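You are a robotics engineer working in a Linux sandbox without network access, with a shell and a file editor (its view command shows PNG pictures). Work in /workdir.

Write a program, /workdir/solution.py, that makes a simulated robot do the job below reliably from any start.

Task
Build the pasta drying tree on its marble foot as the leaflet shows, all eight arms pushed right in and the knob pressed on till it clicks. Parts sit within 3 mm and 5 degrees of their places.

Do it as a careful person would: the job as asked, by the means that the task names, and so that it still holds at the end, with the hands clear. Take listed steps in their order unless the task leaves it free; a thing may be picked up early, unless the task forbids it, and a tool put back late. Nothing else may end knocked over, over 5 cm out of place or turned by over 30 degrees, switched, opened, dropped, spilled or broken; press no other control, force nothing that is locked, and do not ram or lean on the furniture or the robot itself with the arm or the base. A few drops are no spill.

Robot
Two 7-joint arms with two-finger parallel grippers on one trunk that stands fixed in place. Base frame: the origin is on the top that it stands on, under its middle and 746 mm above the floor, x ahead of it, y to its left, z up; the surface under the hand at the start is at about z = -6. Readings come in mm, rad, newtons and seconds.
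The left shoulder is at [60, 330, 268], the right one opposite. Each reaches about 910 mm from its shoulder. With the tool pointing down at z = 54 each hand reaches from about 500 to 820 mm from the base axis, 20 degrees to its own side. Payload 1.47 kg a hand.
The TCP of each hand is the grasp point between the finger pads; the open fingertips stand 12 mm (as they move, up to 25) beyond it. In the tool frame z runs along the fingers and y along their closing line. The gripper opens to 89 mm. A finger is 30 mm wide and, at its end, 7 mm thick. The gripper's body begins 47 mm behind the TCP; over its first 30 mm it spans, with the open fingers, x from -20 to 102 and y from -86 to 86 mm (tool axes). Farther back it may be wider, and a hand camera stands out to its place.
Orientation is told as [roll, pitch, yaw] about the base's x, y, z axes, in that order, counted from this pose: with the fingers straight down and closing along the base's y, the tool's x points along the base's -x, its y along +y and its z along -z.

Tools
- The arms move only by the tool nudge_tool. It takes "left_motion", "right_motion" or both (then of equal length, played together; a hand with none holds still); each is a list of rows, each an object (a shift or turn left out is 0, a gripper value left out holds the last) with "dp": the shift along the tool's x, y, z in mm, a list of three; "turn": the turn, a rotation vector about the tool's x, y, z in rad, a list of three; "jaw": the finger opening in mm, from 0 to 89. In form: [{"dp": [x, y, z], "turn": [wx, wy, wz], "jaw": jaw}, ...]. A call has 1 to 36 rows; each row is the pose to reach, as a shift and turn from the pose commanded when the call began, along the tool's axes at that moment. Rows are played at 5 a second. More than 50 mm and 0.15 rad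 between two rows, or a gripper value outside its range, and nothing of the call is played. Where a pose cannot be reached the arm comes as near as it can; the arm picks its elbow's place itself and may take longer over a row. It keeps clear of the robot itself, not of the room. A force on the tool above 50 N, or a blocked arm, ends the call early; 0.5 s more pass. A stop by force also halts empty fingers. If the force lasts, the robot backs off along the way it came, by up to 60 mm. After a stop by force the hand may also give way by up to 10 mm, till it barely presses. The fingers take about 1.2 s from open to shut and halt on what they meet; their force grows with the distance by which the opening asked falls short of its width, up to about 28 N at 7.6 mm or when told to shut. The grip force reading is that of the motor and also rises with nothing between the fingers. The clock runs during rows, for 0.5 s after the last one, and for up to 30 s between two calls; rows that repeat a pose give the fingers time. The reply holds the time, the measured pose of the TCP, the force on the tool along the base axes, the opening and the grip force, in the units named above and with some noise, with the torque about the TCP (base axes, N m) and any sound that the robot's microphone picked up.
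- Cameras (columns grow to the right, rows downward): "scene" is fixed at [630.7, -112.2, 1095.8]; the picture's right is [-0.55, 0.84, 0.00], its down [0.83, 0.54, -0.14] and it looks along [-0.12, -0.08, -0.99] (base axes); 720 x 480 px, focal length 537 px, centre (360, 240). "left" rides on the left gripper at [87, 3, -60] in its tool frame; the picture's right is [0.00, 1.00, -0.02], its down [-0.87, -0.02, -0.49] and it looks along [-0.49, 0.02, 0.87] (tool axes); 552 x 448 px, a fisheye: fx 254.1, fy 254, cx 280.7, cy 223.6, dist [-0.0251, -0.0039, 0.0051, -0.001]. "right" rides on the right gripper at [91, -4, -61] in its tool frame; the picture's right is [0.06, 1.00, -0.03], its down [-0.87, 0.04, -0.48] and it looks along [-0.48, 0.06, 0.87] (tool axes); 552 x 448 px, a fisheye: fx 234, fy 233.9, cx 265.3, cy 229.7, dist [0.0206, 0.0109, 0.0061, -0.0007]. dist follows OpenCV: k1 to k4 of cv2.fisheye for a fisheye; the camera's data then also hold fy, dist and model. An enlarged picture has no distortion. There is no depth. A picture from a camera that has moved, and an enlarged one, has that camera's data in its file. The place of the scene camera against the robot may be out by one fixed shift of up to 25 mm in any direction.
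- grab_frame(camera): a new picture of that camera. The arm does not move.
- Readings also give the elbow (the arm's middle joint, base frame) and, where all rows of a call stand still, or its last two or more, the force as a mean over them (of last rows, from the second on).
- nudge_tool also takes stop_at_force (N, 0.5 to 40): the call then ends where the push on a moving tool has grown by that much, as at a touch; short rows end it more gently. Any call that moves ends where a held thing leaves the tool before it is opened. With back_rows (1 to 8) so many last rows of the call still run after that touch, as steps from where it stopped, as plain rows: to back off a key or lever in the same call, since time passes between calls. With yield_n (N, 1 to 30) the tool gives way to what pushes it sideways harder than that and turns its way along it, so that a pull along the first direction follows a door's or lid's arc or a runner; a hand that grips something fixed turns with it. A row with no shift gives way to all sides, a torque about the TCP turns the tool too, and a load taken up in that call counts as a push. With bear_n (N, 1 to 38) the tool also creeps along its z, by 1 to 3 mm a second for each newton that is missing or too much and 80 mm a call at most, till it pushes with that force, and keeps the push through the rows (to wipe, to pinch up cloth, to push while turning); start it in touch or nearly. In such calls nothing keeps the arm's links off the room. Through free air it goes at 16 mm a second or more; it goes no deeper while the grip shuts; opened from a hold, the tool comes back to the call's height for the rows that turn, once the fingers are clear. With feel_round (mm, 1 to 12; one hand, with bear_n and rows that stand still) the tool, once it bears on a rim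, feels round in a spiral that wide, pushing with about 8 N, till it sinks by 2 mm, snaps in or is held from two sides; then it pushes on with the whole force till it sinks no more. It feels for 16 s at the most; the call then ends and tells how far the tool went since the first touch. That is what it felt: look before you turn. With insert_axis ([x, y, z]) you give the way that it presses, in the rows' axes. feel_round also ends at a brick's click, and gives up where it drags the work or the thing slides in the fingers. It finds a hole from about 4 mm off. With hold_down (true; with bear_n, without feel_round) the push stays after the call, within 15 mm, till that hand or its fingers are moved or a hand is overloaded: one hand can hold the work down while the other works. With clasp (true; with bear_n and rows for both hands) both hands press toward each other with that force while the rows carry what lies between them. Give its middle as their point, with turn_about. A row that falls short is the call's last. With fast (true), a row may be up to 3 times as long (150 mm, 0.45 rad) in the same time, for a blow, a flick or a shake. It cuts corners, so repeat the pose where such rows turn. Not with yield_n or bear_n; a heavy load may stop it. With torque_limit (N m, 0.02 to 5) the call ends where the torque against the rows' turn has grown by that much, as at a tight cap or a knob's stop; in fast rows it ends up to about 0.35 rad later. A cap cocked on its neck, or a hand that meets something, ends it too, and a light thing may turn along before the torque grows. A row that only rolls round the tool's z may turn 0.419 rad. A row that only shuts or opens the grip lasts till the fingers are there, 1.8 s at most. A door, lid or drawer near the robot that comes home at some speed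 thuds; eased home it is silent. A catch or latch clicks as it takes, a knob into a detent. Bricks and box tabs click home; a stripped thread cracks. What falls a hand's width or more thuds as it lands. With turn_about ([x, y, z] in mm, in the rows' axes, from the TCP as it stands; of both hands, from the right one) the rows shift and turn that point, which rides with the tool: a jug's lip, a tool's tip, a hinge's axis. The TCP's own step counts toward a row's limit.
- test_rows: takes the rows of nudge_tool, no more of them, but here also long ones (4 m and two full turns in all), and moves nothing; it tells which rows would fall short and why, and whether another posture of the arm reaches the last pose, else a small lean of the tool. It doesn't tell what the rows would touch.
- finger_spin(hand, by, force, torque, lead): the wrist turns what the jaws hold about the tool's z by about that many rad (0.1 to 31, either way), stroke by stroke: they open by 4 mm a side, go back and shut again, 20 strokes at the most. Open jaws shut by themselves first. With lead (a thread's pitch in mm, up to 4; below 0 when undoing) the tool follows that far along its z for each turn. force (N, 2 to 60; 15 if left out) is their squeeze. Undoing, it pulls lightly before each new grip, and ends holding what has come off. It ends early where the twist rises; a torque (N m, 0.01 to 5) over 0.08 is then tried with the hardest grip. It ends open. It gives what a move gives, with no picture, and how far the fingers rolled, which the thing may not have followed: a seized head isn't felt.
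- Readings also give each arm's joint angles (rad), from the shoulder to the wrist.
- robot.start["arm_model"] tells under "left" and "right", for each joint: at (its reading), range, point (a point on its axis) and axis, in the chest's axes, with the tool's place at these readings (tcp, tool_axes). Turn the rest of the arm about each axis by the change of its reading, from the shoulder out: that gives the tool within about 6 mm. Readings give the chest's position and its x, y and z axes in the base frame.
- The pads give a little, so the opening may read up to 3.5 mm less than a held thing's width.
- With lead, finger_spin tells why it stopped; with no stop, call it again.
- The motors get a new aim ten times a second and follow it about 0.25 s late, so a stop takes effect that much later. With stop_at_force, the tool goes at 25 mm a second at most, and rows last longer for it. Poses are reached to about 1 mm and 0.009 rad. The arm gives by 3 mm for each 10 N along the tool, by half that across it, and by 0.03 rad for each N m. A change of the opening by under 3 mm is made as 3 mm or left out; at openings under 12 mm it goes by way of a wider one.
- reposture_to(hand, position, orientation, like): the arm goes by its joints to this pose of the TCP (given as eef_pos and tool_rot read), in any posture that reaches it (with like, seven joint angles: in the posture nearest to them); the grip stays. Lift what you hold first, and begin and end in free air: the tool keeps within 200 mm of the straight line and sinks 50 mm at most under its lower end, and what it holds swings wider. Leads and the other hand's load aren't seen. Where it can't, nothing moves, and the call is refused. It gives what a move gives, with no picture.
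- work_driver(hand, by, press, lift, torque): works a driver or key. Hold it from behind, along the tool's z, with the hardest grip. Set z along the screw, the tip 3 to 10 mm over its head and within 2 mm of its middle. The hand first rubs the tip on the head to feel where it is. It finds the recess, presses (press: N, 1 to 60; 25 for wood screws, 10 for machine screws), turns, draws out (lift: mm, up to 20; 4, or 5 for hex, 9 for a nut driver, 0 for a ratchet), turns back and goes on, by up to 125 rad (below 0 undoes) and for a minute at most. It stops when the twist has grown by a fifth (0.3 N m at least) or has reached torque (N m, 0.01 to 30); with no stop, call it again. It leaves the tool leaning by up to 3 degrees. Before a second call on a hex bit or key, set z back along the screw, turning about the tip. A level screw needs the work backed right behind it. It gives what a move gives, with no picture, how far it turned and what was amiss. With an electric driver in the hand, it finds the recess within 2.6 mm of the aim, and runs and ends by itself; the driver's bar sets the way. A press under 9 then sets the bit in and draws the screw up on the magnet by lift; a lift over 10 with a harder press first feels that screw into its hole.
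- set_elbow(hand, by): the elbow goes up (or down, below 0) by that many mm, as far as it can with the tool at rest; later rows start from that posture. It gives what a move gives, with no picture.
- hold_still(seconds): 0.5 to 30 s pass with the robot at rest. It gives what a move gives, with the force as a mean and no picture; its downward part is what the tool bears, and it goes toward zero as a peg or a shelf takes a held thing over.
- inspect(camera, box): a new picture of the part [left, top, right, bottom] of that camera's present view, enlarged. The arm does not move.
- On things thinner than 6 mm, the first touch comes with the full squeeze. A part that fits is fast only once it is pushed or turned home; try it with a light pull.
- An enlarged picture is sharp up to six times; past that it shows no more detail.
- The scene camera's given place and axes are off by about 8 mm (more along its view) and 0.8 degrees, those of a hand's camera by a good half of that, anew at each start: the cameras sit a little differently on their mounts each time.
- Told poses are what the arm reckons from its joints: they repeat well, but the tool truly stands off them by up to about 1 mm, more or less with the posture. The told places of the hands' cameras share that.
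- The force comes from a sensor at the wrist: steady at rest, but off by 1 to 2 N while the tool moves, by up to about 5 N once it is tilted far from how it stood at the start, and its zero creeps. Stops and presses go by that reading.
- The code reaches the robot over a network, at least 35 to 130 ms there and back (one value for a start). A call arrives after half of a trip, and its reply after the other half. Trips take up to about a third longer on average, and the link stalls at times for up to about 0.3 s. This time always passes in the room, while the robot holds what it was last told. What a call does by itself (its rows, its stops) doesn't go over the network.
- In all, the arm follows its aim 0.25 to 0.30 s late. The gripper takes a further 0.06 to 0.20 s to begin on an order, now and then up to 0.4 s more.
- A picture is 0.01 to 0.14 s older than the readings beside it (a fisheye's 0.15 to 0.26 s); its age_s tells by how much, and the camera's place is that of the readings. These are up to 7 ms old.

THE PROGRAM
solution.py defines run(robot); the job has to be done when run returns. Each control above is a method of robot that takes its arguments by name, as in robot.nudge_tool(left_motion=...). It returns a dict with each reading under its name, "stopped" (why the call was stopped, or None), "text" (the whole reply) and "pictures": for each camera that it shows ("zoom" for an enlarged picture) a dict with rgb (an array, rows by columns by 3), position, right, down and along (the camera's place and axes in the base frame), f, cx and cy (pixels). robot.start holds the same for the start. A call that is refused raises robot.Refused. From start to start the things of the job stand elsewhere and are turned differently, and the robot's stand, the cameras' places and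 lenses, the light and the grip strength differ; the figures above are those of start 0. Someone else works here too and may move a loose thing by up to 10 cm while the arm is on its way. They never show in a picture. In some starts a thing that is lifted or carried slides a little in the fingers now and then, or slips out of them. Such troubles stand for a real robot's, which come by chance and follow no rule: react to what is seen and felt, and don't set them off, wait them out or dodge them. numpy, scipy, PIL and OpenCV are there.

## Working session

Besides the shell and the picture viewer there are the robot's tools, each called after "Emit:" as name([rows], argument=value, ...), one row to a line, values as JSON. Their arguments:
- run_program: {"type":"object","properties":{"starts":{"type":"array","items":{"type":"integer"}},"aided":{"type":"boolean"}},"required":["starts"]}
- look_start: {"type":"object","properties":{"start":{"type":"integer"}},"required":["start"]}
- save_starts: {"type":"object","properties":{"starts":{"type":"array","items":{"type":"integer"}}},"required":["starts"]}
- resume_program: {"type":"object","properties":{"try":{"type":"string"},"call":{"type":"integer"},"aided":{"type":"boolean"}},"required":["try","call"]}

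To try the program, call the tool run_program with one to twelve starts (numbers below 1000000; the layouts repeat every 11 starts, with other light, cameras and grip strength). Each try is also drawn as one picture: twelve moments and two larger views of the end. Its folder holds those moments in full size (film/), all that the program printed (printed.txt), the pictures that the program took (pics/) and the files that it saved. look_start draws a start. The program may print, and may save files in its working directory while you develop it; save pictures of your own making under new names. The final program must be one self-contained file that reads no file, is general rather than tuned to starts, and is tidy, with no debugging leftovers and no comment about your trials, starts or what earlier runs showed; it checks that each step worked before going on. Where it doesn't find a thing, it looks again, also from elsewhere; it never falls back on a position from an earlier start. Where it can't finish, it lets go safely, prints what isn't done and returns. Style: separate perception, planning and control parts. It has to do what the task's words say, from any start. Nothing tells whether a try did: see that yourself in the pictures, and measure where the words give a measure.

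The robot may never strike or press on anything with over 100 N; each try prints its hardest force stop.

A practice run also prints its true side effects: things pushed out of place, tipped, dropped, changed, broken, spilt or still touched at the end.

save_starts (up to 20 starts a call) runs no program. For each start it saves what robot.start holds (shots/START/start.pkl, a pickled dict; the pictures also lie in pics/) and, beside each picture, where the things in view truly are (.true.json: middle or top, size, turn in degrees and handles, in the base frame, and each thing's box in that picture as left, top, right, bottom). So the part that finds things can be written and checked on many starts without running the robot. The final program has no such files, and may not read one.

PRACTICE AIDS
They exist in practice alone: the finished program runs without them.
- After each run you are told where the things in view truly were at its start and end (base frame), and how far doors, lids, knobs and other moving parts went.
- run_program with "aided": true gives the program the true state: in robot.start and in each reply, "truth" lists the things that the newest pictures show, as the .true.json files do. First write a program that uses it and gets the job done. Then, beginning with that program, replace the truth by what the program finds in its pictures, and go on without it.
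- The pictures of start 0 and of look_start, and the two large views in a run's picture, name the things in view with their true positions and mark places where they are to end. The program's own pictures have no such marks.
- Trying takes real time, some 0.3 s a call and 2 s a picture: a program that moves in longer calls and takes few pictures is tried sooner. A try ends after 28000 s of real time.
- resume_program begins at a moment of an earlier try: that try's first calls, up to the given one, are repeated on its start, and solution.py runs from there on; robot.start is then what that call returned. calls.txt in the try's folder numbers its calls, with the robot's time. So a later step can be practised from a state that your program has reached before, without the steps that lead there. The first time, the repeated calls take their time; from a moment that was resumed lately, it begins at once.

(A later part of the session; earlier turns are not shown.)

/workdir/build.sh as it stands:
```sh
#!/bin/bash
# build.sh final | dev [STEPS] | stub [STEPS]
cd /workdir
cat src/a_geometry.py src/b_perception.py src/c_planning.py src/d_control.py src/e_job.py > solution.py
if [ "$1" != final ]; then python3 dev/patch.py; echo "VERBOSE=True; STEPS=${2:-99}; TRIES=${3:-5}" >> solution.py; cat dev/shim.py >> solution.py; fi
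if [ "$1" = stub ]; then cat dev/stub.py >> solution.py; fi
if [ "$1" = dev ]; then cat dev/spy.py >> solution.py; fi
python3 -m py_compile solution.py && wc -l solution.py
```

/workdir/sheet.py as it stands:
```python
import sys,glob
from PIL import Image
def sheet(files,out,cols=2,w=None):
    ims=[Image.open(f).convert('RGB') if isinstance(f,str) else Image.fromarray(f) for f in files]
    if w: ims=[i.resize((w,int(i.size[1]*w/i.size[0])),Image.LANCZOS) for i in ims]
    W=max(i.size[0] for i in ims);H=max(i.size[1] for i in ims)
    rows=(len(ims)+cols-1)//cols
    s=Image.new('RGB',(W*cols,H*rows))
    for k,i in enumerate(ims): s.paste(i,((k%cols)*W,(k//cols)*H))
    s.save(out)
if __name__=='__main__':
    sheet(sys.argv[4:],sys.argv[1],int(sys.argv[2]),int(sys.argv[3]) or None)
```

```bash
cd /workdir && cat src/d_control.py && cat fake.sh inj.sh rep.sh && cat dev/inject.py && awk 'length>120 {print FILENAME": "FNR}' src/*.py
```

```text
# ======================================================================================
# Control
# ======================================================================================

FINGERS_DOWN = np.diag([-1.0, 1.0, -1.0])
HOP = np.array([0.8, 0.8, 0.8, 0.8, 1.2, 1.2, 2.2])     # most that each joint moves in one call


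class Rig:
    """The robot's controls. Keeps the last readings and the pose that each hand was last told."""

    def __init__(self, robot):
        self.robot, self.reading = robot, robot.start
        self.offset = {hand: np.zeros(3) for hand in OTHER}     # from where a hand reads to where it is
        self.aim = {hand: self.pose(hand) for hand in OTHER}

    def call(self, control, **arguments):
        try:
            reply = getattr(self.robot, control)(**arguments)
        except self.robot.Refused as refusal:
            raise Setback(f"{control} was refused: {refusal}") from refusal
        if "left_eef_pos" in reply:
            self.reading = reply
        return reply

    def pose(self, hand):
        out = pose(self.reading[f"{hand}_eef_pos"] + self.offset[hand])
        out[:3, :3] = Rotation.from_euler("xyz", self.reading[f"{hand}_tool_rot"]).as_matrix() @ FINGERS_DOWN
        return out

    def posture(self, hand):
        return np.array(self.reading[f"{hand}_joint angles"], float)

    def postures(self):
        return {hand: self.posture(hand) for hand in OTHER}

    def opening(self, hand):
        return self.reading[f"{hand}_opening"]

    def force(self, hand):
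        return np.array(self.reading.get(f"{hand}_mean force", self.reading[f"{hand}_wrist_force"]), float)

    def moment(self, hand):
        return np.array(self.reading[f"{hand}_moment"], float)

    def heard(self, *sounds):
        return any(sound in self.reading["text"].partition("heard")[2] for sound in sounds)

    def row(self, hand, goal):
        change = inverse(self.aim[hand]) @ goal
        return {"dp": origin(change).tolist(), "turn": turn_of(change).tolist()}

    def move(self, hand, *goals, step=25.0, jaw=None, guard=None, free=True):
        """Takes a hand through the goals in straight lines, by step mm a row, and lets it settle.
        With guard it stops at that force. Tells whether it got there."""
        rows, last = [], self.aim[hand]
        for goal in goals:
            change = inverse(last) @ goal
            shift, turn = origin(change), turn_of(change)
            count = int(max(np.linalg.norm(shift) / step, np.linalg.norm(turn) / min(0.13, step / 60))) + 1
            count = min(count, 34 // len(goals))
            rows += [self.row(hand, last @ pose(shift * k / count, turn * k / count)) for k in range(1, count + 1)]
            last = goal
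        rows += [rows[-1]] * 2
        if jaw is not None:
            rows = [dict(row, jaw=float(jaw)) for row in rows]
        guarded = {"stop_at_force": guard} if guard else {}
        stopped = self.call("nudge_tool", **{f"{hand}_motion": rows}, **guarded)["stopped"]
        self.aim[hand] = last
        short = np.linalg.norm(origin(self.pose(hand)) - origin(last))
        if stopped or (free and short > 1.2):
            self.aim[hand] = self.pose(hand)
        return not stopped and not (free and short > 4)

    def reach(self, hand, *goals, **manner):
        """A move that has to get there."""
        if not self.move(hand, *goals, **manner):
            raise Setback(f"the {hand} hand was held up ({self.reading['stopped']})")

    def move_both(self, shifts, count=3):
        rows = {f"{hand}_motion": [self.row(hand, shifted(self.aim[hand], shift * min(1, k / count)))
                                   for k in range(1, count + 3)] for hand, shift in shifts.items()}
        stopped = self.call("nudge_tool", **rows)["stopped"]
        for hand, shift in shifts.items():
            self.aim[hand] = self.pose(hand) if stopped else shifted(self.aim[hand], shift)
        return not stopped

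    def twist(self, hand, about, angle, torque):
        """Turns a hand slowly round the upright line through a point till it meets this torque."""
        rows = [self.row(hand, turned(self.aim[hand], about, angle * k / 36)) for k in range(1, 37)]
        self.call("nudge_tool", **{f"{hand}_motion": rows}, torque_limit=torque)
        self.aim[hand] = self.pose(hand)

    def grip(self, hand, jaw):
        self.call("nudge_tool", **{f"{hand}_motion": [{"jaw": float(jaw)}] * 3})
        return self.opening(hand)

    def travel(self, hand, arm, postures, share=1.0):
        """Takes an arm through the postures along straight lines in joint space. Where the robot won't
        go by its joints, the hops get shorter and are at last made by the tool."""
        for goal in postures:
            start = self.posture(hand)
            hops = int(np.abs((goal - start) / (share * HOP)).max()) + 1
            for posture in np.linspace(start, goal, hops + 1)[1:]:
                tool = arm.tool(posture[None])[0]
                angles = Rotation.from_matrix(tool[:3, :3] @ FINGERS_DOWN).as_euler("xyz")
                try:
                    stopped = self.call("reposture_to", hand=hand, position=origin(tool).tolist(),
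                                        orientation=angles.tolist(), like=posture.tolist())["stopped"]
                except Setback:
                    if share == 1:
                        self.travel(hand, arm, [posture], 0.25)
                    else:
                        self.reach(hand, shifted(tool, self.offset[hand]))
                    continue
                self.aim[hand] = self.pose(hand) if stopped else shifted(tool, self.offset[hand])
                if stopped:
                    raise Setback(f"the {hand} arm was stopped ({stopped})")

    def picture(self, hand, box=None):
        if box is None:
            return self.call("grab_frame", camera=hand)["pictures"][hand]
        return self.call("inspect", camera=hand, box=box)["pictures"]["zoom"]

#!/bin/bash
export OMP_NUM_THREADS=1 OPENBLAS_NUM_THREADS=1; cd /workdir
(timeout 560 python3 dev/fake.py "$1" 0 1 2 3 4 > /tmp/f1.txt 2>&1 & timeout 560 python3 dev/fake.py "$1" 5 6 7 8 9 10 > /tmp/f2.txt 2>&1; wait)
cat /tmp/f1.txt /tmp/f2.txt | wc -l; cat /tmp/f1.txt /tmp/f2.txt | grep -v "worst ([0-9][0-9],.*\[\]$" | cut -c1-330
#!/bin/bash
# inj.sh STARTS-WITHOUT-DROPS...   (needs their shots)
cd /workdir; ./build.sh dev 99 12
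python3 - "$@" >> solution.py <<'P'
import pickle,sys
print("CALM=",[list(pickle.load(open(f'shots/{n}/start.pkl','rb'))['pictures']['scene']['position']) for n in sys.argv[1:]])
print("PLANS=[dict(head=2,dowel=2,knob=1),dict(dowel=4,knob=2),dict(post=1,head=1,dowel=3,knob=2)]")
P
sed "s/I.left=dict(PLANS\[seed%len(PLANS)\])/I.left={} if any(np.allclose(c,self.robot.start['pictures']['scene']['position'],atol=.3) for c in CALM) else dict(PLANS[seed%len(PLANS)])/" dev/inject.py >> solution.py
python3 -m py_compile solution.py; grep "^CALM" solution.py
#!/bin/bash
for r in "$@"; do echo -n "=== ${r:5}"; grep -a "^## \|^Setback\|^lift\|^  rest False\|GAVE\|Error\|REFUSED" $r/printed.txt | sed 's/^   . REFUSED.*/REFUSED/' | cut -c1-150 | uniq -c | awk '$2=="##"{step=$3"("$5")"; next}{n=$1; $1=""; if(step){printf "\n %s",step; step=""}; printf " |%s%s",$0,(n>1?" x"n:"")}END{print ""}' | sed 's/Setback: //g; s/\.0\b//g'; done

# ---------------- injected drops
_call2=Rig.call
I=type('I',(),dict(rng=None,left=None,load=None,at=0))
def _inj(self,control,**a):
    r=_call2(self,control,**a); job=D.job
    if I.rng is None:
        seed=int(self.robot.start['pictures']['left']['rgb'].sum()); I.rng=np.random.default_rng(seed)
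        I.left=dict(PLANS[seed%len(PLANS)]); print('## plan',I.left)
    if job is None or job.load is None or r.get('pictures'): return r
    L=job.load
    if L is not I.load:
        I.load=L; I.at=I.rng.integers(2,{'dowel':15}.get(L.kind,6)) if I.left.get(L.kind,0)>0 and not L.tipped and (L.kind!='dowel' or I.rng.random()<.5) else -1
    I.at-=1
    if I.at==0:
        I.left[L.kind]-=1; h=L.hand; d=self.aim[h][:3,:3].T@heading(I.rng.uniform(0,7))*7; o=self.opening(h)
        _call2(self,'nudge_tool',**{h+'_motion':[dict(dp=(d*k).tolist(),jaw=o+5) for k in (0,1,2,3,2,1,0)]})
        _call2(self,'nudge_tool',**{h+'_motion':[dict(jaw=0.)]*8}); self.aim[h]=self.pose(h)
        raise Setback('DROP %s at %s'%(L.kind,np.round(origin(self.pose(h)@L.held)).astype(int).tolist()))
    return r
_inj.__code__=_inj.__code__.replace(co_name='move'); Rig.call=_inj
```

```bash
cd /workdir && cat dev/patch.py dev/shim.py && cat dev/spy.py | head -120 && cat dev/mkresume.py
```

```text
# adds debugging lines to a dev build
s=open('/workdir/solution.py').read()
def before(anchor,line):
    global s
    if s.count(anchor)!=1: print('patch: anchor',s.count(anchor),anchor); return
    i=s.index(anchor); j=s.rfind('\n',0,i)+1; pad=s[j:i]; pad=pad[:len(pad)-len(pad.lstrip())]
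    s=s[:j]+pad+line+'\n'+s[j:]
before("if force > 13 or went > 14","print('    feed', np.round([force, went], 1), push - force * out)")
before("if tight[-1] != tight[0]","print('    roll', np.round([roll / DEG, start, depth()], 1), tight[-1])")
before("if np.abs(rolls - tightest).min()","print('    roll tightest', np.degrees([now, tightest, rolls.min(), rolls.max()]))")
before("if short < -6 and force < 3","print('    press', np.round([force, short], 1), sideways, (rig.force(holder) - holder_idle)[2].round(1))")
before("return stops","print('    stops', np.degrees(stops))")
before("if force > (20 if self.knob_clicked","print('    knob', np.round([force, rig.pose(hand)[2, 3] - top[2, 3]], 1), self.knob_clicked)")
before("return {hole for hole, skew in skews","print('    skews', {hole: round(float(skew / DEG), 1) for hole, skew in skews.items()})")
before("return np.std(tints[0]) < 0.05","self.debug = np.corrcoef(tints)[0, 1], np.std(tints[0])")
before("agree = [fit[0] for fit","self.debug = solved, fits")
open('/workdir/solution.py','w').write(s)

# ---------------- dev shim
import pickle as _pk, time as _tm, traceback as _tb, sys as _sys
np.set_printoptions(precision=1,suppress=True,linewidth=220)
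D=type('D',(),dict(n=0,truth=[],log=[],t0=_tm.time(),job=None))
_call=Rig.call
def call(self,control,**a):
    try: r=_call(self,control,**a)
    except Setback:
        print('   . REFUSED',control,{k:np.round(v,2).tolist() for k,v in a.items() if k in('position','orientation','like')},self.posture(a['hand']).tolist() if 'hand' in a else ''); raise
    D.n+=1
    if r.get('pictures'):
        for k,p in r['pictures'].items(): p['n']=D.n; p['name']=k; p['truth']=r.get('truth')
        if r.get('truth'): D.truth=r['truth']
    elif VERBOSE:
        f=_sys._getframe(1)
        while f.f_code.co_name in('move','reach','travel','go','grip','move_both','begin'): f=f.f_back
        for h in [h for h in OTHER if h+'_motion' in a or a.get('hand')==h]:
            ex=[x[:150] for x in r['text'].split('\n') if not x.startswith(('left_','right_','chest','time','head pan')) and 'joints allow' not in x]
            print('   .',D.n,f.f_code.co_name,control[:3],h[0],r['time'],np.array(r[h+'_eef_pos']),'F',self.force(h),'M',r[h+'_moment'],'o',r[h+'_opening'],('dq %.2f'%np.abs(self.posture(h)-a['like']).max()) if 'like' in a else '',ex or '')
    return r
Rig.call=call
NAMES={'foot':'marble foot','socket':'marble foot','post':'square post','head':'round head','dowel':'dowel arm','knob':'green knob'}
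def true_pose(kind,t,w,guess=None):
    c=np.array(t['centre'],float); y=t['yaw']*DEG; s=w.scale
    def near(y,per): return y if guess is None else bearing(axis(guess,0))+wrap(y-bearing(axis(guess,0)),per)
    if kind in('foot','socket'): return pose([c[0],c[1],(c[2]+13*s+t['foot_top_z'][1])/2],UP*near(y,np.pi/2))
    if kind=='head': return pose(c-UP*38.5*s,UP*near(y,np.pi/4))
    if kind=='knob': return pose(c-UP*14.5*s,UP*near(0,1e-6))
    if kind=='post' and (t['tilt']<30 or t['tilt']>150): return pose(c,UP*near(y,np.pi/2))
    d=heading(y+(np.pi/2 if kind=='post' else 0))
    if guess is not None and d@axis(guess)<0: d=-d
    return pose_along(c,d)
def vmeta(v): return dict(n=v.picture['n'],name=v.picture['name'],camera=v.camera,hands=list(v.hands),truth=v.picture['truth'])
def wmeta(w): return _pk.loads(_pk.dumps(vars(w)))
def state(job): return _pk.loads(_pk.dumps(dict(world=vars(job.world),mounts=job.sight.mounts,offset=job.rig.offset,aim=job.rig.aim,call=D.n)))
def run(robot):
    job=D.job=Job(robot)
    try:
        for k,(name,step) in enumerate(job.steps()[:STEPS]):
            print('##',name.replace(' ','_'),'call',D.n,'t',job.rig.reading['time'],'real',int(_tm.time()-D.t0))
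            D.log.append(dict(f='state',step=k,views=[],**state(job)))
            if not job.attempt(step,TRIES): print('GAVE UP'); break
        else:
            if STEPS>20: job.attempt(job.leave)
    except Exception: print(_tb.format_exc()[-1500:])
    try: D.log.append(dict(f='end',views=[],truth=sum([robot.grab_frame(camera=c).get('truth') or [] for c in('scene','left','right')],[]),world=wmeta(job.world)))
    except Exception: pass
    _pk.dump(D.log,open('log.pkl','wb'))
    print(' '*2000+'\n'+'## end call',D.n,'t',job.rig.reading['time'],'real',int(_tm.time()-D.t0),'cpu',int(_tm.process_time()),'filled',len(job.world.filled))

# ---------------- spy
_Fit=Fit.__init__
def _fit(self,shape,guess,views,spread):
    _Fit(self,shape,guess,views,spread)
    f=_sys._getframe(1)
    while f.f_code.co_name in('fit','fit_loose','see','<listcomp>','fit_load'): f=f.f_back
    who=f.f_code.co_name; w=D.job.world; k=shape.kind; err=''
    held=who in('check_hold','sight_dowel'); tool=D.job.rig.pose(D.job.load.hand) if held else f.f_locals['tool'] if who=='misalignment' else np.eye(4)
    P=tool@self.part
    ts=[t for t in views[-1].picture.get('truth') or [] if t['name']==NAMES[k]]
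    if ts:
        mid=w.on_axis(P,{'foot':-13,'head':38.5,'knob':14.5}.get(k,0))
        t=min(ts,key=lambda t:np.linalg.norm(mid-t['centre'])); T=true_pose(k,t,w,P)
        up=k in('foot','head') or k=='post' and abs(P[2,2])>.8
        err='err %s yaw %.1f tilt %.1f/%s'%(mid-t['centre'],wrap(bearing(axis(P,0 if up else 2))-bearing(axis(T,0 if up else 2)))/DEG,np.degrees(np.arccos(np.clip(P[2,2],-1,1))),t['tilt'])
    c=inverse(guess)@self.part
    print('  fit',who,k,'n',[v.picture['n'] for v in views],'mark %.2f'%self.mark,'at',origin(P),'moved',origin(self.part)-origin(guess),turn_of(c)/DEG,err)
    D.log.append(dict(f='fit',who=who,kind=k,guess=guess.copy(),part=self.part.copy(),mark=self.mark,spread=spread,views=[vmeta(v) for v in views],world=wmeta(w),tool=tool))
Fit.__init__=_fit
def _wrap(name,show):
    fn=getattr(Sight,name)
    def g(self,*a):
        self.debug=None; w=wmeta(self.world); m=dict(self.mounts); r=fn(self,*a); show(self,r,w,m,*a); return r
    g.__code__=g.__code__.replace(co_name=name); setattr(Sight,name,g)
_wrap('fit_loose',lambda S,r,w,m,k,*a: r is not None and print('  fit   found',k,origin(r),'tilt %.0f'%(tilt_of(r)/DEG)))
def _rs(S,r,w,m,d,a,_l,b):
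    f=lambda v:[(t['centre'],t['yaw'],t['tilt']) for t in v.picture['truth'] or [] if 'rest' in t['name'] and np.linalg.norm(t['centre']-origin(d))<120]
    if not r or D.job.tactics.is_jammed(d): print('lift',origin(d),f(a),f(b))
    print('  rest',r,'%.2f %.2f'%S.debug); D.log.append(dict(f='rest',part=d.copy(),views=[vmeta(a),vmeta(b)],world=w))
_wrap('rest_stayed',_rs)
_wrap('spot',lambda S,r,w,m,k,v,n: D.log.append(dict(f='spot',kind=k,views=[vmeta(v)],world=w,found=r)))
def _cal(S,r,w0,m,looks):
    D.log.append(dict(f='calibrate',views=[vmeta(v) for h,v in looks],who=[h for h,v in looks],world=w0,mounts=m))
    w=S.world; sol,fits=S.debug
    ts=[t for h,v in looks for t in v.picture['truth'] or [] if t['name']=='marble foot']
    print('calib',len(fits),'of',len(looks),'foot',origin(w.foot),'table %.1f D %.1f'%(w.table,170*w.scale),[(t['centre'],t['foot_top_z'],t['size'][0]) for t in ts[:1]],'rms',np.sqrt((sol.fun[18:].reshape(-1,6)**2).mean(0)))
    print('  fit  mounts',(sol.x[5:].reshape(2,3,3)*[[4],[.4],[.6]]).ravel().round(1))
_wrap('calibrate',_cal)
"""python3 dev/mkresume.py RUN STEP EXPFILE : dev build + state of that step + experiment(job)"""
import sys,pickle,os,base64
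run,step,exp=sys.argv[1],int(sys.argv[2]),sys.argv[3]
os.system('./build.sh dev 99 '+(sys.argv[4] if len(sys.argv)>4 else '4'))
e=[e for e in pickle.load(open(f'runs/{run}/log.pkl','rb')) if e['f']=='state' and e['step']==step][0]
import glob
st=pickle.load(open(sorted(glob.glob('shots/*/start.pkl'))[0],'rb'))
n=run.split('start')[1]
if os.path.exists(f'shots/{n}/start.pkl'): st=pickle.load(open(f'shots/{n}/start.pkl','rb'))
else: print('no shot of this start: lenses wrong')
lens={h:{k:v for k,v in st['pictures'][h].items() if k!='rgb'} for h in('left','right')}
import numpy as np, json
def plain(x):
    if isinstance(x,np.ndarray): return {'__a':x.tolist()}
    if isinstance(x,set): return {'__s':[int(i) for i in x]}
    if isinstance(x,dict): return {k:plain(v) for k,v in x.items()}
    if isinstance(x,(list,tuple)): return [plain(v) for v in x]
    if isinstance(x,np.generic): return x.item()
    return x
blob=json.dumps(plain(dict(e,lens=lens,shape=list(st['pictures']['left']['rgb'].shape),start={k:st[k] for k in('arm_model','chest axes','chest position')})))
print('state at call',e['call'])
open('solution.py','a').write('''
import json as _js
_S=_js.loads(%r,object_hook=lambda d:np.array(d['__a']) if '__a' in d else set(d['__s']) if '__s' in d else d)
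'''%blob+open(exp).read()+'''
def run(robot):
    R=type('R',(),dict(__getattr__=lambda s,k:getattr(robot,k)))()
    R.start=dict(_S['start'],**{k:v for k,v in robot.start.items() if k!='pictures'},pictures={h:dict(l,rgb=np.zeros(_S['shape'])) for h,l in _S['lens'].items()})
    job=D.job=Job(R); vars(job.world).update(_S['world']); job.sight.mounts.update(_S['mounts']); job.rig.offset=_S['offset']; job.rig.aim={h:job.rig.pose(h) for h in OTHER}
    for h in OTHER: job.arms[h].__init__(R.start,h,job.sight.mounts[h])
    try: experiment(job)
    except Exception: print(_tb.format_exc()[-1500:])
    try: D.log.append(dict(f='end',views=[],truth=sum([robot.grab_frame(camera=c).get('truth') or [] for c in('scene','left','right')],[]),world=wmeta(job.world)))
    except Exception: pass
    _pk.dump(D.log,open('log.pkl','wb')); print(' '*2000)
''')
```

```bash
cd /workdir && ./build.sh final && cp -r src src_052 && time ./fake.sh "[1]"
```

```text
2394 solution.py
11
L 1 seed 1 s0.97 hops 139 legs 5 worst (9, 'roll_load') turns [-45, 150, 15, -30, -105, -75] t 183 ['put [ 539. -359.]x1', 'arm 1:pin l 130/116 d38 12 31x1', 'arm 1:rolls -30 36x1', 'arm 2:rolls -36 30x1', 'arm 3:rolls -36 18x1', 'arm 7:rolls -36 30x1', 'arm 8:roll 11x1', 'arm 8:rolls -48 0x1', 'arm 8:roll 11x1']
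L 2 seed 1 s1.05 hops 123 legs 4 worst (31, 'press_dowel') turns [45, 45, 105, 90] t 50 ['put [ 491. -324.]x1', 'arm 4:rolls -36 36x1', 'arm 7:roll 11x1', 'arm 8:roll 20x1', 'arm 8:rolls -54 6x1', 'arm 8:roll 20x1']
L 3 seed 1 s0.96 hops 149 legs 5 worst (10, 'begin') turns [30, 15, 30, 45, 90] t 86 ['put [341. 266.]x1']
L 4 seed 1 s1.06 hops 144 legs 4 worst (16, 'park') turns [15, 45, -30, -90, -90] t 52 ['arm 4:rolls -24 36x1', 'arm 8:rolls -36 24x1']
L 7 seed 1 s1.03 hops 102 legs 5 worst (29, 'grasp') turns [-45, -45] t 26 ['arm 2:rolls -36 36x1', 'arm 8:roll -20x1', 'arm 8:rolls -18 54x1', 'arm 8:roll -20x1']
L 8 seed 1 s0.95 hops 124 legs 4 worst (7, 'park') turns [-60, -45] t 76 ['put [412. 227.]x1', 'arm 8:roll -11x1']
L 9 seed 1 s1.04 hops 122 legs 4 worst (18, 'press_dowel') turns [-30, -90, 30, 105] t 33 ['put [ 523. -266.]x1', 'arm 1:pin l 118/118 d72 12 -31x1', 'arm 1:rolls -24 36x1', 'arm 3:rolls -6 36x1', 'arm 5:rolls -30 36x1']
L 10 seed 1 s0.95 hops 118 legs 6 worst (14, 'unhook') turns [-45, -45, -180] t 114 ['arm 1:pin r 86/86 d67 -36 32x1', 'arm 1:roll -20x1', 'arm 1:rolls -18 36x1', 'arm 1:roll -20x1', 'arm 5:rolls -36 12x1', 'arm 7:rolls -36 6x1', 'arm 8:rolls -36 0x1']
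real	6m36.673s
user	9m45.974s
sys	1m4.860s
```

```bash
cd /workdir; grep -n "RAIL\|REST" src/a_geometry.py; cat dev/x8.py; grep -a "^X\|^lift" runs/04[5-9]_*/printed.txt runs/050_*/printed.txt | cut -c1-220 | head -70
```

```text
34:REST_HEIGHT = 17.0                                          # of a dowel's axis on a rest
35:RAIL_LENGTH, RAIL_SPAN = 137.0, 110.0                       # of a rest's two rails, and between them
ORDER=['roll','yaw','saw']
class Done(Exception): pass
def unhook(self,taking,dowel):
    rig,hand=self.rig,taking.hand
    choice=self.tactics.pinning(taking,dowel)
    helper=self.begin(choice,"hold the rest down",jaw=0,alone=False)
    clear,over,touch=choice.poses
    rig.reach(helper,over,step=12)
    idle={side:rig.force(side) for side in OTHER}; M0=rig.moment(hand)
    rig.move(helper,shifted(touch,-UP*14),step=2,guard=8,free=False)
    for _ in range(4):
        push=rig.force(helper)-idle[helper]
        rig.move(helper,shifted(rig.aim[helper],np.clip((push-34*UP)/[5,5,2],-6,6)),step=2,free=False)
    A,B=self.tactics.jam_points(dowel); u=unit(B-A); side=np.cross(UP,u)
    m=np.mean([origin(x) for x in self.tactics.mates(dowel)],0); side*=np.sign((B-m)@side); R=np.array([u,side,UP])
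    g0=rig.aim[hand]; p0=rig.pose(hand); h0=origin(rig.pose(helper))
    print('X grip',R@(origin(g0)-A),'pin',R@(h0-A))
    def show(tag):
        v=self.look(hand,self.sight.bounds('dowel',dowel,18)); T=v.picture['truth']
        d=min([t for t in T if t['name']=='dowel arm'],key=lambda t:np.linalg.norm(t['centre']-origin(dowel)))
        r=[t for t in T if 'rest' in t['name'] and np.linalg.norm(t['centre']-origin(dowel))<120][0]
        print('X',tag,v.picture['n'],'F',R@(rig.force(hand)-idle[hand]),'M',R@(rig.moment(hand)-M0)*10,'d',R@(origin(rig.pose(hand))-origin(p0)),R@turn_of(rig.pose(hand)@inverse(p0))/DEG,'pin',(rig.force(helper)-idle[helper])[2].round(),(origin(rig.pose(helper))-h0)[2].round(1),'dow',d['yaw'],d['tilt'],d['foot_top_z'],'rest',r['yaw'],r['tilt'],r['foot_top_z'])
    def about(p,w): return pose(p,w)@pose(-p)
    up=lambda a:about(A,a*DEG*np.cross(u,UP))
    def go(*ms,step=2): rig.move(hand,*[m@g0 for m in ms],step=step,free=False)
    show('0')
    yaw=lambda a:about(A,a*DEG*np.cross(u,side))
    seq=[('up3',up(3)),('up5',up(5)),('out2',yaw(2)@up(5)),('out4',yaw(4)@up(5)),('out6',yaw(6)@up(5)),('out8',yaw(8)@up(5)),('mid',up(5)),('saw+',pose(u*10)@up(5)),('saw-',pose(-u*10)@up(5)),('mid',up(5)),('up8',up(8)),('up11',up(11)),('up14',up(14))]
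    for k,(tag,m) in enumerate(seq):
        go(m); show(tag)
        if k>1 and (idle[hand]-rig.force(hand))[2]<1.5: print('X FREE'); break
    raise Done
Job.unhook=unhook
def experiment(job):
    w=job.world
    d=max(w.loose['dowel'],key=lambda d:abs(job.tactics.splay(d))*(abs(d[2,2])<0.06))
    print('X splays',[(origin(d).round().tolist(),round(job.tactics.splay(d),1),round(d[2,2]/DEG,1),round(d[2,3]-w.table,1),job.tactics.is_jammed(d)) for d in w.loose['dowel']])
    w.stuck.append(d.copy())
    try: job.fetch_dowel()
    except Done: pass
runs/045_start34/printed.txt:X splays [([126.0, 87.0, 5.0], np.float64(0.4), np.float64(-0.9), np.float64(13.4), np.False_), ([161.0, 65.0, 4.0], np.float64(0.4), np.float64(0.6), np.float64(12.3), np.False_), ([236.0, 1
runs/045_start34/printed.txt:X grip [88.3 -0.  19.1] pin [ 44.8 -57.7  26.8]
runs/045_start34/printed.txt:X 0 26 F [ 2.6 -0.6  0.1] M [ 0.2 -0.2 -0.3] d [0. 0. 0.] [ 0.  0. -0.] pin 33.0 0.0 dow -127.0 0 [3.0, 13.0] rest 150.0 0 [-9.0, 8.0]
runs/045_start34/printed.txt:X up3 28 F [ 1.7  2.5 -9.8] M [ 0.2  0.2 -0.4] d [-1.1 -0.1  0.8] [-0.1  2.9  0.2] pin 33.0 0.0 dow -127.0 0 [3.0, 13.0] rest 150.0 0 [-9.0, 8.0]
runs/045_start34/printed.txt:X up5 30 F [  2.6   4.4 -15.3] M [-0.4  0.4  0.2] d [-1.1 -1.1  1.5] [0.1 5.1 0.4] pin 33.0 -0.1 dow -127.0 0 [3.0, 14.0] rest 151.0 0 [-9.0, 8.0]
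runs/045_start34/printed.txt:X out2 32 F [  2.1  -1.1 -14. ] M [0.7 1.4 3.9] d [-1.8 -0.2  1.3] [ 0.4  5.1 -1.1] pin 33.0 -0.1 dow -128.0 0 [3.0, 14.0] rest 150.0 0 [-9.0, 8.0]
runs/045_start34/printed.txt:X out4 34 F [ -0.2  -4.  -12.5] M [1.5 1.1 5.8] d [-2.5  1.5  1.5] [ 0.8  4.9 -3. ] pin 33.0 -0.2 dow -129.0 0 [3.0, 14.0] rest 149.0 0 [-9.0, 8.0]
runs/045_start34/printed.txt:X out6 36 F [ -1.8  -5.7 -11.9] M [1.5 0.9 5.6] d [-3.7  4.1  1.6] [ 0.7  4.8 -5.1] pin 33.0 0.0 dow -130.0 0 [3.0, 14.0] rest 147.0 0 [-9.0, 8.0]
runs/045_start34/printed.txt:X out8 38 F [ -3.1  -5.7 -11.3] M [ 1.4 -0.5  6.2] d [-4.7  7.   1.6] [ 0.3  4.8 -7.2] pin 33.0 -0.1 dow -132.0 0 [3.0, 14.0] rest 146.0 0 [-9.0, 8.0]
runs/045_start34/printed.txt:X mid 40 F [  2.6   4.5 -13.6] M [ 0.3  0.4 -3. ] d [-2.6  3.1  5.2] [-0.3  5.1 -0.6] pin 24.0 -2.7 dow -129.0 2 [2.0, 17.0] rest 148.0 2 [-9.0, 11.0]
runs/045_start34/printed.txt:X saw+ 42 F [ -8.4   2.1 -13. ] M [ 0.1 -0.2  2. ] d [4.4 1.1 5.2] [-0.4  4.7  0.2] pin 20.0 -3.0 dow -127.0 2 [2.0, 17.0] rest 151.0 2 [-9.0, 11.0]
runs/045_start34/printed.txt:X saw- 44 F [ 11.7   8.2 -17.9] M [-1.1  3.4 -2.7] d [-5.4  2.5  6.2] [-0.9  5.8  0.3] pin 27.0 -3.2 dow -128.0 2 [3.0, 18.0] rest 149.0 1 [-9.0, 12.0]
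runs/045_start34/printed.txt:X mid 46 F [  1.5   5.9 -16.1] M [-0.7  0.6  0.4] d [-0.8  0.7  6.7] [-0.6  5.4  0.3] pin 24.0 -3.4 dow -127.0 2 [3.0, 18.0] rest 151.0 1 [-9.0, 12.0]
runs/045_start34/printed.txt:X up8 48 F [  2.3   5.9 -18.6] M [-0.8  0.1  0.1] d [-1.4  0.6 10.1] [-0.6  8.3  0.5] pin 28.0 -1.6 dow -127.0 3 [5.0, 21.0] rest 151.0 2 [-9.0, 15.0]
runs/045_start34/printed.txt:X up11 50 F [  2.3   3.5 -10.1] M [-0.2  0.3  0.1] d [-4.9  1.8 15.1] [-0.4 10.8  0.3] pin 23.0 -4.9 dow -127.0 1 [3.0, 14.0] rest 151.0 0 [-9.0, 8.0]
runs/045_start34/printed.txt:X up14 52 F [-0.5 -0.1 -0.7] M [0.1 0.7 0.1] d [-8.1  0.1 21.4] [ 0.  13.9  0. ] pin 0.0 -4.6 dow -127.0 1 [3.0, 14.0] rest 151.0 0 [-9.0, 8.0]
runs/045_start34/printed.txt:X FREE
runs/046_start34/printed.txt:X splays [([126.0, 87.0, 5.0], np.float64(0.4), np.float64(-0.9), np.float64(13.4), np.False_), ([161.0, 65.0, 4.0], np.float64(0.4), np.float64(0.6), np.float64(12.3), np.False_), ([236.0, 1
runs/047_start34/printed.txt:X splays [([126.0, 87.0, 5.0], np.float64(0.4), np.float64(-0.9), np.float64(13.4), np.False_), ([161.0, 65.0, 4.0], np.float64(0.4), np.float64(0.6), np.float64(12.3), np.False_), ([236.0, 1
runs/048_start34/printed.txt:X splays [([126.0, 87.0, 5.0], np.float64(0.4), np.float64(-0.9), np.float64(13.4), np.False_), ([161.0, 65.0, 4.0], np.float64(0.4), np.float64(0.6), np.float64(12.3), np.False_), ([236.0, 1
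runs/048_start34/printed.txt:X grip [17.2  0.  18.6] pin [ 93.4 -58.9  29.6]
runs/048_start34/printed.txt:X 0 25 F [ 1.1 -0.3  0.1] M [-0.1  0.2 -0.1] d [0. 0. 0.] [-0. -0. -0.] pin 17.0 0.0 dow -128.0 0 [3.0, 13.0] rest 150.0 0 [-9.0, 8.0]
runs/048_start34/printed.txt:X up1 27 F [ 0.8 -0.6  0.1] M [-0.1 -1.7  0.2] d [-0.2 -0.1  0.1] [-0.1  0.5  0.1] pin 17.0 0.0 dow -128.0 0 [3.0, 14.0] rest 150.0 0 [-9.0, 8.0]
runs/048_start34/printed.txt:X up2 29 F [-1.4 -2.  -0.5] M [-0.1  2.4  6.2] d [-1.1 -1.3  1.1] [0.3 2.5 1.1] pin 16.0 0.1 dow -125.0 3 [2.0, 20.0] rest 150.0 0 [-9.0, 8.0]
runs/048_start34/printed.txt:X up3 31 F [-0.1 -4.1  0.5] M [-0.7 -1.1  5. ] d [-1.3 -1.4  1.1] [0.  2.8 1.1] pin 16.0 0.1 dow -125.0 3 [1.0, 20.0] rest 150.0 0 [-9.0, 8.0]
runs/048_start34/printed.txt:X up5 33 F [-0.9 -3.3 -0.8] M [-0.7 -1.7  5.1] d [-1.7 -1.4  1.2] [-0.1  4.6  1. ] pin 16.0 0.1 dow -125.0 5 [1.0, 23.0] rest 150.0 0 [-9.0, 8.0]
runs/048_start34/printed.txt:X up7 35 F [-0.6 -3.  -1.8] M [-0.5 -1.9  5.1] d [-2.5 -1.3  1.9] [-0.1  6.9  0.9] pin 16.0 0.1 dow -125.0 7 [0.0, 27.0] rest 150.0 0 [-9.0, 8.0]
runs/048_start34/printed.txt:X up10 37 F [-0.6 -3.7 -0.8] M [-1.3 -1.7  4.8] d [-3.8 -1.4  2.5] [0.2 9.6 0.7] pin 16.0 0.3 dow -126.0 9 [-1.0, 32.0] rest 150.0 0 [-9.0, 8.0]
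runs/048_start34/printed.txt:X lift3 39 F [-1.1 -2.9 -4.3] M [-0.7 -0.6  4.3] d [-2.5 -1.5  3.7] [-0.1  7.3  0.6] pin 16.0 0.5 dow -126.0 7 [2.0, 29.0] rest 149.0 1 [-9.0, 10.0]
runs/048_start34/printed.txt:X lift6 41 F [-0.7 -3.1 -5.2] M [-0.8 -0.4  3. ] d [-2.1 -1.1  6.1] [0.3 7.2 0.6] pin 17.0 0.9 dow -126.0 7 [4.0, 31.0] rest 149.0 2 [-9.0, 12.0]
runs/048_start34/printed.txt:X lift9 43 F [-0.2 -0.9 -1.4] M [-0.6 -0.3 -0.2] d [-2.3  0.5 11.7] [0.1 7.2 0. ] pin 15.0 0.1 dow -127.0 7 [10.0, 37.0] rest 149.0 0 [-9.0, 8.0]
runs/049_start43/printed.txt:X splays [([214.0, 125.0, 6.0], np.float64(0.7), np.float64(-4.1), np.float64(10.6), np.False_), ([194.0, 162.0, 4.0], np.float64(0.7), np.float64(-3.0), np.float64(9.2), np.False_), ([217.0,
runs/050_start43/printed.txt:X splays [([214.0, 125.0, 6.0], np.float64(0.7), np.float64(-4.1), np.float64(10.6), np.False_), ([194.0, 162.0, 4.0], np.float64(0.7), np.float64(-3.0), np.float64(9.2), np.False_), ([217.0,
runs/050_start43/printed.txt:X grip [32.8  0.  17.4] pin [  90.9 -102.7   30.1]
runs/050_start43/printed.txt:X 0 24 F [-1.1 -0.2 -0.1] M [-0.1 -0.1  0.5] d [0. 0. 0.] [ 0. -0.  0.] pin 15.0 0.0 dow -163.0 0 [6.0, 17.0] rest 115.0 0 [-6.0, 11.0]
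runs/050_start43/printed.txt:X up1 26 F [ 0.2  1.1 -0.1] M [-0.4 -3.2  0. ] d [-0.2 -0.2  0.1] [-0.2  0.5  0.1] pin 15.0 0.0 dow -163.0 0 [6.0, 17.0] rest 115.0 0 [-6.0, 11.0]
runs/050_start43/printed.txt:X up2 28 F [-0.2  0.1 -1.3] M [-0.1 -2.4  0. ] d [-0.7 -0.3  0.4] [-0.1  1.7  0.1] pin 15.0 0.0 dow -163.0 0 [6.0, 17.0] rest 115.0 0 [-6.0, 11.0]
runs/050_start43/printed.txt:X up4 30 F [-0.3  0.3 -1.8] M [-0.4 -2.5  0. ] d [-1.5 -0.3  0.8] [0.  3.4 0.1] pin 15.0 0.0 dow -163.0 0 [6.0, 17.0] rest 115.0 0 [-6.0, 11.0]
runs/050_start43/printed.txt:X up7 32 F [-1.4 -0.5 -4.4] M [ 0.2 -2.6  0.9] d [-2.1  0.1  1.7] [-0.2  6.5  0.1] pin 15.0 0.0 dow -162.0 0 [6.0, 17.0] rest 115.0 0 [-6.0, 11.0]
runs/050_start43/printed.txt:X back 34 F [-0.8 -0.5  0.7] M [0.2 2.7 0.5] d [-0.3 -0.1  0.2] [0.1 0.5 0.1] pin 15.0 0.0 dow -163.0 0 [6.0, 17.0] rest 115.0 0 [-6.0, 11.0]
runs/050_start43/printed.txt:X down 36 F [-0.4 -0.1  1.5] M [ 0.2  2.  -0.1] d [ 1.  -0.2 -0.7] [-0.1 -2.7  0.1] pin 15.0 0.0 dow -163.0 0 [6.0, 17.0] rest 115.0 0 [-6.0, 11.0]
runs/050_start43/printed.txt:X slide5 38 F [4.1 1.7 1.2] M [-0.3 -2.1 -0.4] d [-2.1 -0.7  0.4] [-0.4  1.7 -0.3] pin 14.0 0.0 dow -163.0 0 [6.0, 17.0] rest 115.0 0 [-6.0, 11.0]
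runs/050_start43/printed.txt:X slide10 40 F [6.7 1.8 1.6] M [-0.4 -1.6 -3.1] d [-4.6 -1.4  0.3] [-0.4  1.9 -0.9] pin 13.0 0.1 dow -164.0 0 [6.0, 17.0] rest 114.0 0 [-6.0, 11.0]
runs/050_start43/printed.txt:X slide15 42 F [8.8 0.8 1.9] M [ 0.  -0.8 -4.9] d [-7.  -2.4  0.2] [-0.3  2.2 -1.5] pin 12.0 0.1 dow -165.0 0 [6.0, 17.0] rest 113.0 0 [-6.0, 11.0]
runs/050_start43/printed.txt:X up4 44 F [ 4.7 -1.2 -0.8] M [ 0.8 -2.5 -5.4] d [-7.6 -2.4  0.6] [-0.1  3.7 -1.4] pin 12.0 0.1 dow -165.0 0 [6.0, 17.0] rest 113.0 0 [-6.0, 11.0]
runs/050_start43/printed.txt:X up7 46 F [ 5.3 -0.2 -1.7] M [ 0.8 -2.8 -5.5] d [-9.  -2.3  0.6] [-0.2  6.9 -1.5] pin 12.0 0.1 dow -165.0 0 [6.0, 17.0] rest 113.0 0 [-6.0, 11.0]
runs/050_start43/printed.txt:X lift3 48 F [-0.9 -1.8 -7.4] M [-0.3 -3.3  1. ] d [-2.8  0.3  4.1] [-0.2  6.6  0.1] pin 17.0 1.0 dow -162.0 1 [8.0, 21.0] rest 115.0 1 [-6.0, 15.0]
runs/050_start43/printed.txt:X lift9 50 F [-1.5 -1.5 -9. ] M [-0.3 -2.9  0.7] d [-2.9 -0.4 10. ] [-0.1  6.6  0.1] pin 21.0 2.8 dow -162.0 3 [12.0, 27.0] rest 115.0 3 [-6.0, 22.0]
```

```bash
cd /workdir && for r in runs/*; do n=${r##*start}; m=$((n%11)); if [ $m = 1 -o $m = 10 ]; then c=$(grep -ac "unhook" $r/printed.txt); f=$(grep -ac "rest came up" $r/printed.txt); echo -n "${r:5}(L$m u$c f$f) "; fi; done; echo; head -c 1500 runs/051_start54/calls.txt; grep -a Setback runs/051_start54/printed.txt | uniq -c | cut -c1-100
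```

```text
002_start1(L1 u f) 024_start12(L1 u0 f0) 026_start32(L10 u0 f0) 027_start1(L1 u0 f0) 028_start1(L1 u0 f1) 028_start10(L10 u0 f1) 030_start1(L1 u0 f2) 030_start10(L10 u0 f2) 030_start12(L1 u0 f2) 030_start21(L10 u0 f2) 036_start34(L1 u25 f2) 036_start43(L10 u51 f6) 037_start34(L1 u13 f0) 037_start43(L10 u73 f4) 041_start34(L1 u159 f7) 041_start43(L10 u98 f4) 042_start43(L10 u0 f0) 043_start43(L10 u24 f0) 044_start43(L10 u0 f0) 045_start34(L1 u25 f0) 046_start34(L1 u0 f0) 047_start34(L1 u0 f0) 048_start34(L1 u19 f0) 049_start43(L10 u0 f0) 050_start43(L10 u23 f0) 051_start45(L1 u0 f4) 051_start54(L10 u0 f6) 051_start56(L1 u0 f3) 
1 1.4 s nudge_tool
2 3.1 s nudge_tool
3 5.3 s reposture_to
4 7.4 s reposture_to
5 9.6 s reposture_to
6 11.7 s reposture_to
7 14.0 s reposture_to
8 16.3 s reposture_to
9 18.2 s nudge_tool
10 18.2 s grab_frame
11 18.4 s inspect
12 18.8 s inspect
13 19.3 s inspect
14 22.0 s reposture_to
15 24.2 s reposture_to
16 25.6 s reposture_to
17 27.1 s reposture_to
18 28.2 s nudge_tool
19 28.3 s grab_frame
20 28.4 s inspect
21 30.9 s reposture_to
22 32.9 s reposture_to
23 34.1 s nudge_tool
24 34.1 s inspect
25 35.8 s reposture_to
26 37.0 s nudge_tool
27 37.0 s inspect
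28 38.7 s reposture_to
29 40.1 s reposture_to
30 41.3 s nudge_tool
31 41.3 s inspect
32 42.6 s reposture_to
33 44.0 s reposture_to
34 45.2 s nudge_tool
35 45.3 s inspect
36 46.8 s reposture_to
37 48.3 s reposture_to
38 49.4 s nudge_tool
39 49.5 s inspect
40 51.2 s reposture_to
41 53.0 s reposture_to
42 54.3 s reposture_to
43 56.9 s reposture_to
44 58.6 s reposture_to
45 59.7 s nudge_tool
46 59.8 s inspect
47 62.4 s reposture_to
48 63.6 s nudge_tool
49 63.6 s inspect
50 65.7 s reposture_to
51 66.9 s nudge_tool
52 66.9 s inspect
53 68.6 s reposture_to
54 70.2 s reposture_to
55 71.3 s nudge_tool
56 71.4 s inspect
57 73.0 s reposture_to
58 74.6 s reposture_to
59 75.8 s nudge_tool
60 75.8 s inspect
61 83.2 s reposture_to
62 84.4 s nudge_tool
63 84.4 s grab_frame
64 85.0 s inspect
65 85.6 s inspect
66 88.6 s inspect
67 89.2 s inspect
68 89.8 s inspect
69 90.5 s inspect
70 91.0 s inspect
71 91.7 s inspect
72 92.3 s inspect
73 92.8 s      1 Setback: the rest came up with the dowel.
      1 Setback: the fingers met something above the dowel.
      2 Setback: the rest came up with the dowel.
      1 Setback: the fingers shut to 14.5 mm, which is not the dowel.
      1 Setback: no grip on the dowel holds up to a close look.
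      1 Setback: the rest came up with the dowel.
      1 Setback: no grip on the dowel holds up to a close look.
      1 Setback: the fingers shut to 13.2 mm, which is not the dowel.
      1 Setback: the fingers met something above the dowel.
      1 Setback: no grip on the dowel holds up to a close look.
      1 Setback: the rest came up with the dowel.
      1 Setback: the fingers shut to 14.7 mm, which is not the dowel.
      1 Setback: the fingers met something above the dowel.
      1 Setback: the dowel slipped out of the fingers.
      1 Setback: the rest came up with the dowel.
      1 Setback: the left hand was held up (stopped in row 12 (left hand): the held thing left the t
      1 Setback: the dowel is slack in its hole the way it is held.
      2 Setback: the fingers shut to 17.2 mm, which is not the dowel.grep: runs/002_start1/printed.txt: No such file or directory
grep: runs/002_start1/printed.txt: No such file or directory
```

```bash
cd /workdir && ls runs/048_start34/pics | head -60 | tr '\n' ' '; echo; ls runs/045_start34/pics | head -50 | tr '\n' ' '; grep -a "unhook\|grasp" runs/045_start34/printed.txt | cut -c1-170 | head -24;  grep -a "unhook\|grasp" runs/048_start34/printed.txt | cut -c1-170 | head -18
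```

```text
197_zoom.json 197_zoom.png 199_zoom.json 199_zoom.png 201_zoom.json 201_zoom.png 216_zoom.json 216_zoom.png 218_zoom.json 218_zoom.png 220_zoom.json 220_zoom.png 222_zoom.json 222_zoom.png 224_zoom.json 224_zoom.png 226_zoom.json 226_zoom.png 228_zoom.json 228_zoom.png 230_zoom.json 230_zoom.png 233_zoom.json 233_zoom.png 235_zoom.json 235_zoom.png 236_scene.json 236_scene.png 237_left.json 237_left.png 238_right.json 238_right.png 
195_zoom.json 195_zoom.png 197_zoom.json 197_zoom.png 200_zoom.json 200_zoom.png 217_zoom.json 217_zoom.png 219_zoom.json 219_zoom.png 221_zoom.json 221_zoom.png 223_zoom.json 223_zoom.png 225_zoom.json 225_zoom.png 227_zoom.json 227_zoom.png 229_zoom.json 229_zoom.png 231_zoom.json 231_zoom.png 233_zoom.json 233_zoom.png 236_zoom.json 236_zoom.png 238_zoom.json 238_zoom.png 240_zoom.json 240_zoom.png 242_zoom.json 242_zoom.png 244_zoom.json 244_zoom.png 245_scene.json 245_scene.png 246_left.json 246_left.png 247_right.json 247_right.png    . 12 grasp nud l 285.5 [259.3  50.2  27.7] F [-0.1 -0.4 -0.4] M [0.02, -0.01, 0.02] o 18.0  
   . 13 grasp nud l 287.2 [259.3  50.   27.7] F [ 0.3  0.2 -0.1] M [-0.04, 0.05, -0.01] o 10.3  
   . 14 unhook nud r 292.6 [ 429.8 -356.7  369.8] F [-1.  -0.  -0.2] M [-0.01, -0.15, 0.0] o 0.0  
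   . 15 unhook rep r 296.4 [ 370.4 -103.3  400.3] F [-0.7 -0.4  0. ] M [0.07, -0.12, 0.01] o 0.0 dq 0.03 
   . 16 unhook rep r 298.2 [151.6  57.2 434.9] F [-0.5 -0.1  0.3] M [0.01, -0.09, -0.01] o 0.0 dq 0.04 
   . 17 unhook rep r 300.0 [ 62.7  65.  295.4] F [-1.  -0.1  0. ] M [0.01, -0.15, 0.0] o 0.0 dq 0.04 
   . 18 unhook rep r 301.8 [146.9  72.8 176.6] F [-1.  -0.6  0. ] M [0.1, -0.13, 0.08] o 0.0 dq 0.19 
   . 19 unhook nud r 303.0 [146.8  72.7 177. ] F [-1.  -0.6 -0. ] M [0.09, -0.14, 0.08] o 0.0  
   . 20 unhook nud r 306.3 [188.7  48.6  55.6] F [-0.9  0.   0.3] M [0.05, -0.1, 0.05] o 0.0  
   . 21 unhook nud r 309.5 [188.5  48.9  36.4] F [-1.5 -0.2  1.4] M [0.03, -0.13, 0.05] o 0.0  ["stopped in row 13 (right hand): the force on the tool changed by as much 
   . 22 unhook nud r 311.3 [187.4  49.9  36.2] F [-3.3 -5.2 16.6] M [-0.18, -0.17, 0.02] o 0.0  
   . 23 unhook nud r 313.1 [187.4  50.1  36. ] F [-4.  -7.3 28.6] M [-0.34, -0.23, 0.02] o 0.0  
   . 24 unhook nud r 314.6 [187.3  50.2  35.9] F [-2.2 -6.5 34.6] M [-0.4, -0.27, 0.03] o 0.0  
   . 25 unhook nud r 315.8 [187.3  50.2  35.9] F [-1.9 -4.8 33.7] M [-0.37, -0.26, 0.03] o 0.0  
   . 27 unhook nud l 317.5 [258.7  49.7  28.4] F [ 3.5 -0.  -9.8] M [0.0, 0.03, -0.04] o 10.3  
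   . 29 unhook nud l 319.0 [257.9  50.3  29.1] F [  5.5  -0.5 -15.3] M [-0.02, -0.03, 0.02] o 10.3  
   . 31 unhook nud l 320.5 [258.2  49.2  28.9] F [  0.8   2.5 -14. ] M [0.12, 0.0, 0.39] o 10.8  
   . 33 unhook nud l 321.9 [259.2  47.6  29.1] F [ -2.9   2.4 -12.5] M [0.15, 0.08, 0.58] o 11.3  
   . 35 unhook nud l 323.4 [260.5  45.   29.2] F [ -5.2   2.2 -11.9] M [0.13, 0.09, 0.56] o 11.3  
   . 37 unhook nud l 324.9 [262.2  42.5  29.2] F [ -6.    1.1 -11.3] M [0.02, 0.17, 0.62] o 11.5  
   . 39 unhook nud l 327.4 [260.4  46.5  32.8] F [  5.6  -0.6 -13.7] M [0.02, 0.03, -0.3] o 10.8  
   . 41 unhook nud l 329.7 [263.   53.3  32.8] F [ -3.   -7.8 -13. ] M [-0.04, 0.05, 0.2] o 10.3  
   . 43 unhook nud l 334.3 [258.2  44.7  33.8] F [ 14.    4.5 -17.9] M [0.17, -0.26, -0.27] o 10.8  
   . 45 unhook nud l 336.6 [259.5  49.4  34.3] F [  6.   -2.2 -16.1] M [-0.02, -0.06, 0.04] o 10.3  
   . 13 grasp nud l 244.8 [216.   -6.9  27. ] F [ 0.3 -0.6  0.1] M [0.08, 0.02, 0.02] o 18.0  
   . 14 grasp nud l 246.6 [216.   -6.9  27. ] F [ 0.3 -0.7  0.1] M [0.08, -0.01, -0.03] o 10.3  
   . 15 unhook nud r 249.1 [ 429.9 -356.6  369.7] F [-1.2 -0.4  0. ] M [0.05, -0.16, -0.01] o 0.0  
   . 16 unhook rep r 251.4 [396.3  -7.7 253.5] F [-1.1  0.3  0.3] M [-0.06, -0.15, 0.04] o 0.0 dq 0.04 
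   . 17 unhook rep r 253.0 [258.7 118.1 175.2] F [-1.3 -0.1 -0.1] M [-0.02, -0.12, 0.06] o 0.0 dq 0.03 
   . 18 unhook nud r 254.2 [259.2 117.8 175.6] F [-1.1 -0.2 -0. ] M [0.0, -0.12, 0.04] o 0.0  
   . 19 unhook nud r 257.4 [215.8  88.7  57. ] F [-1.   0.3 -0.3] M [-0.04, -0.08, 0.05] o 0.0  
   . 20 unhook nud r 260.6 [215.7  89.2  38.4] F [-1.2 -0.3  1.2] M [-0.05, -0.13, 0.07] o 0.0  ["stopped in row 13 (right hand): the force on the tool changed by as much
   . 21 unhook nud r 262.4 [215.7  89.5  37.9] F [-2.6 -5.  15.2] M [-0.32, -0.11, 0.05] o 0.0  
   . 22 unhook nud r 263.6 [215.8  89.4  38. ] F [-2.4 -2.1 14.8] M [-0.26, -0.11, 0.04] o 0.0  
   . 23 unhook nud r 264.9 [215.8  89.5  38. ] F [-2.3 -1.7 14.7] M [-0.26, -0.12, 0.03] o 0.0  
   . 24 unhook nud r 266.1 [215.7  89.5  37.9] F [-1.4 -2.3 16.6] M [-0.3, -0.12, 0.04] o 0.0  
   . 26 unhook nud l 267.4 [215.9  -6.7  27. ] F [0.3 0.6 0.4] M [-0.05, 0.1, 0.01] o 10.3  
   . 28 unhook nud l 268.7 [214.4  -6.7  28. ] F [-2.1 -0.3 -0.2] M [0.28, -0.14, 0.61] o 10.8  
   . 30 unhook nud l 270.0 [214.2  -6.8  28. ] F [-3.1  2.   0.8] M [-0.04, 0.02, 0.49] o 10.8  
   . 32 unhook nud l 271.5 [213.9  -7.1  28.1] F [-2.9  0.9 -0.6] M [-0.09, 0.06, 0.5] o 10.8  
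   . 34 unhook nud l 272.9 [213.5  -7.8  28.8] F [-2.5  0.9 -1.6] M [-0.09, 0.09, 0.5] o 10.8  
   . 36 unhook nud l 274.4 [212.7  -8.8  29.4] F [-3.   1.4 -0.5] M [-0.13, 0.01, 0.47] o 10.8  
```

```bash
cd /workdir && python3 sheet.py pics/s.png 3 620 runs/048_start34/pics/{201,216,220}_zoom.png runs/045_start34/pics/{200,217,240}_zoom.png
```

```text
(no output)
```

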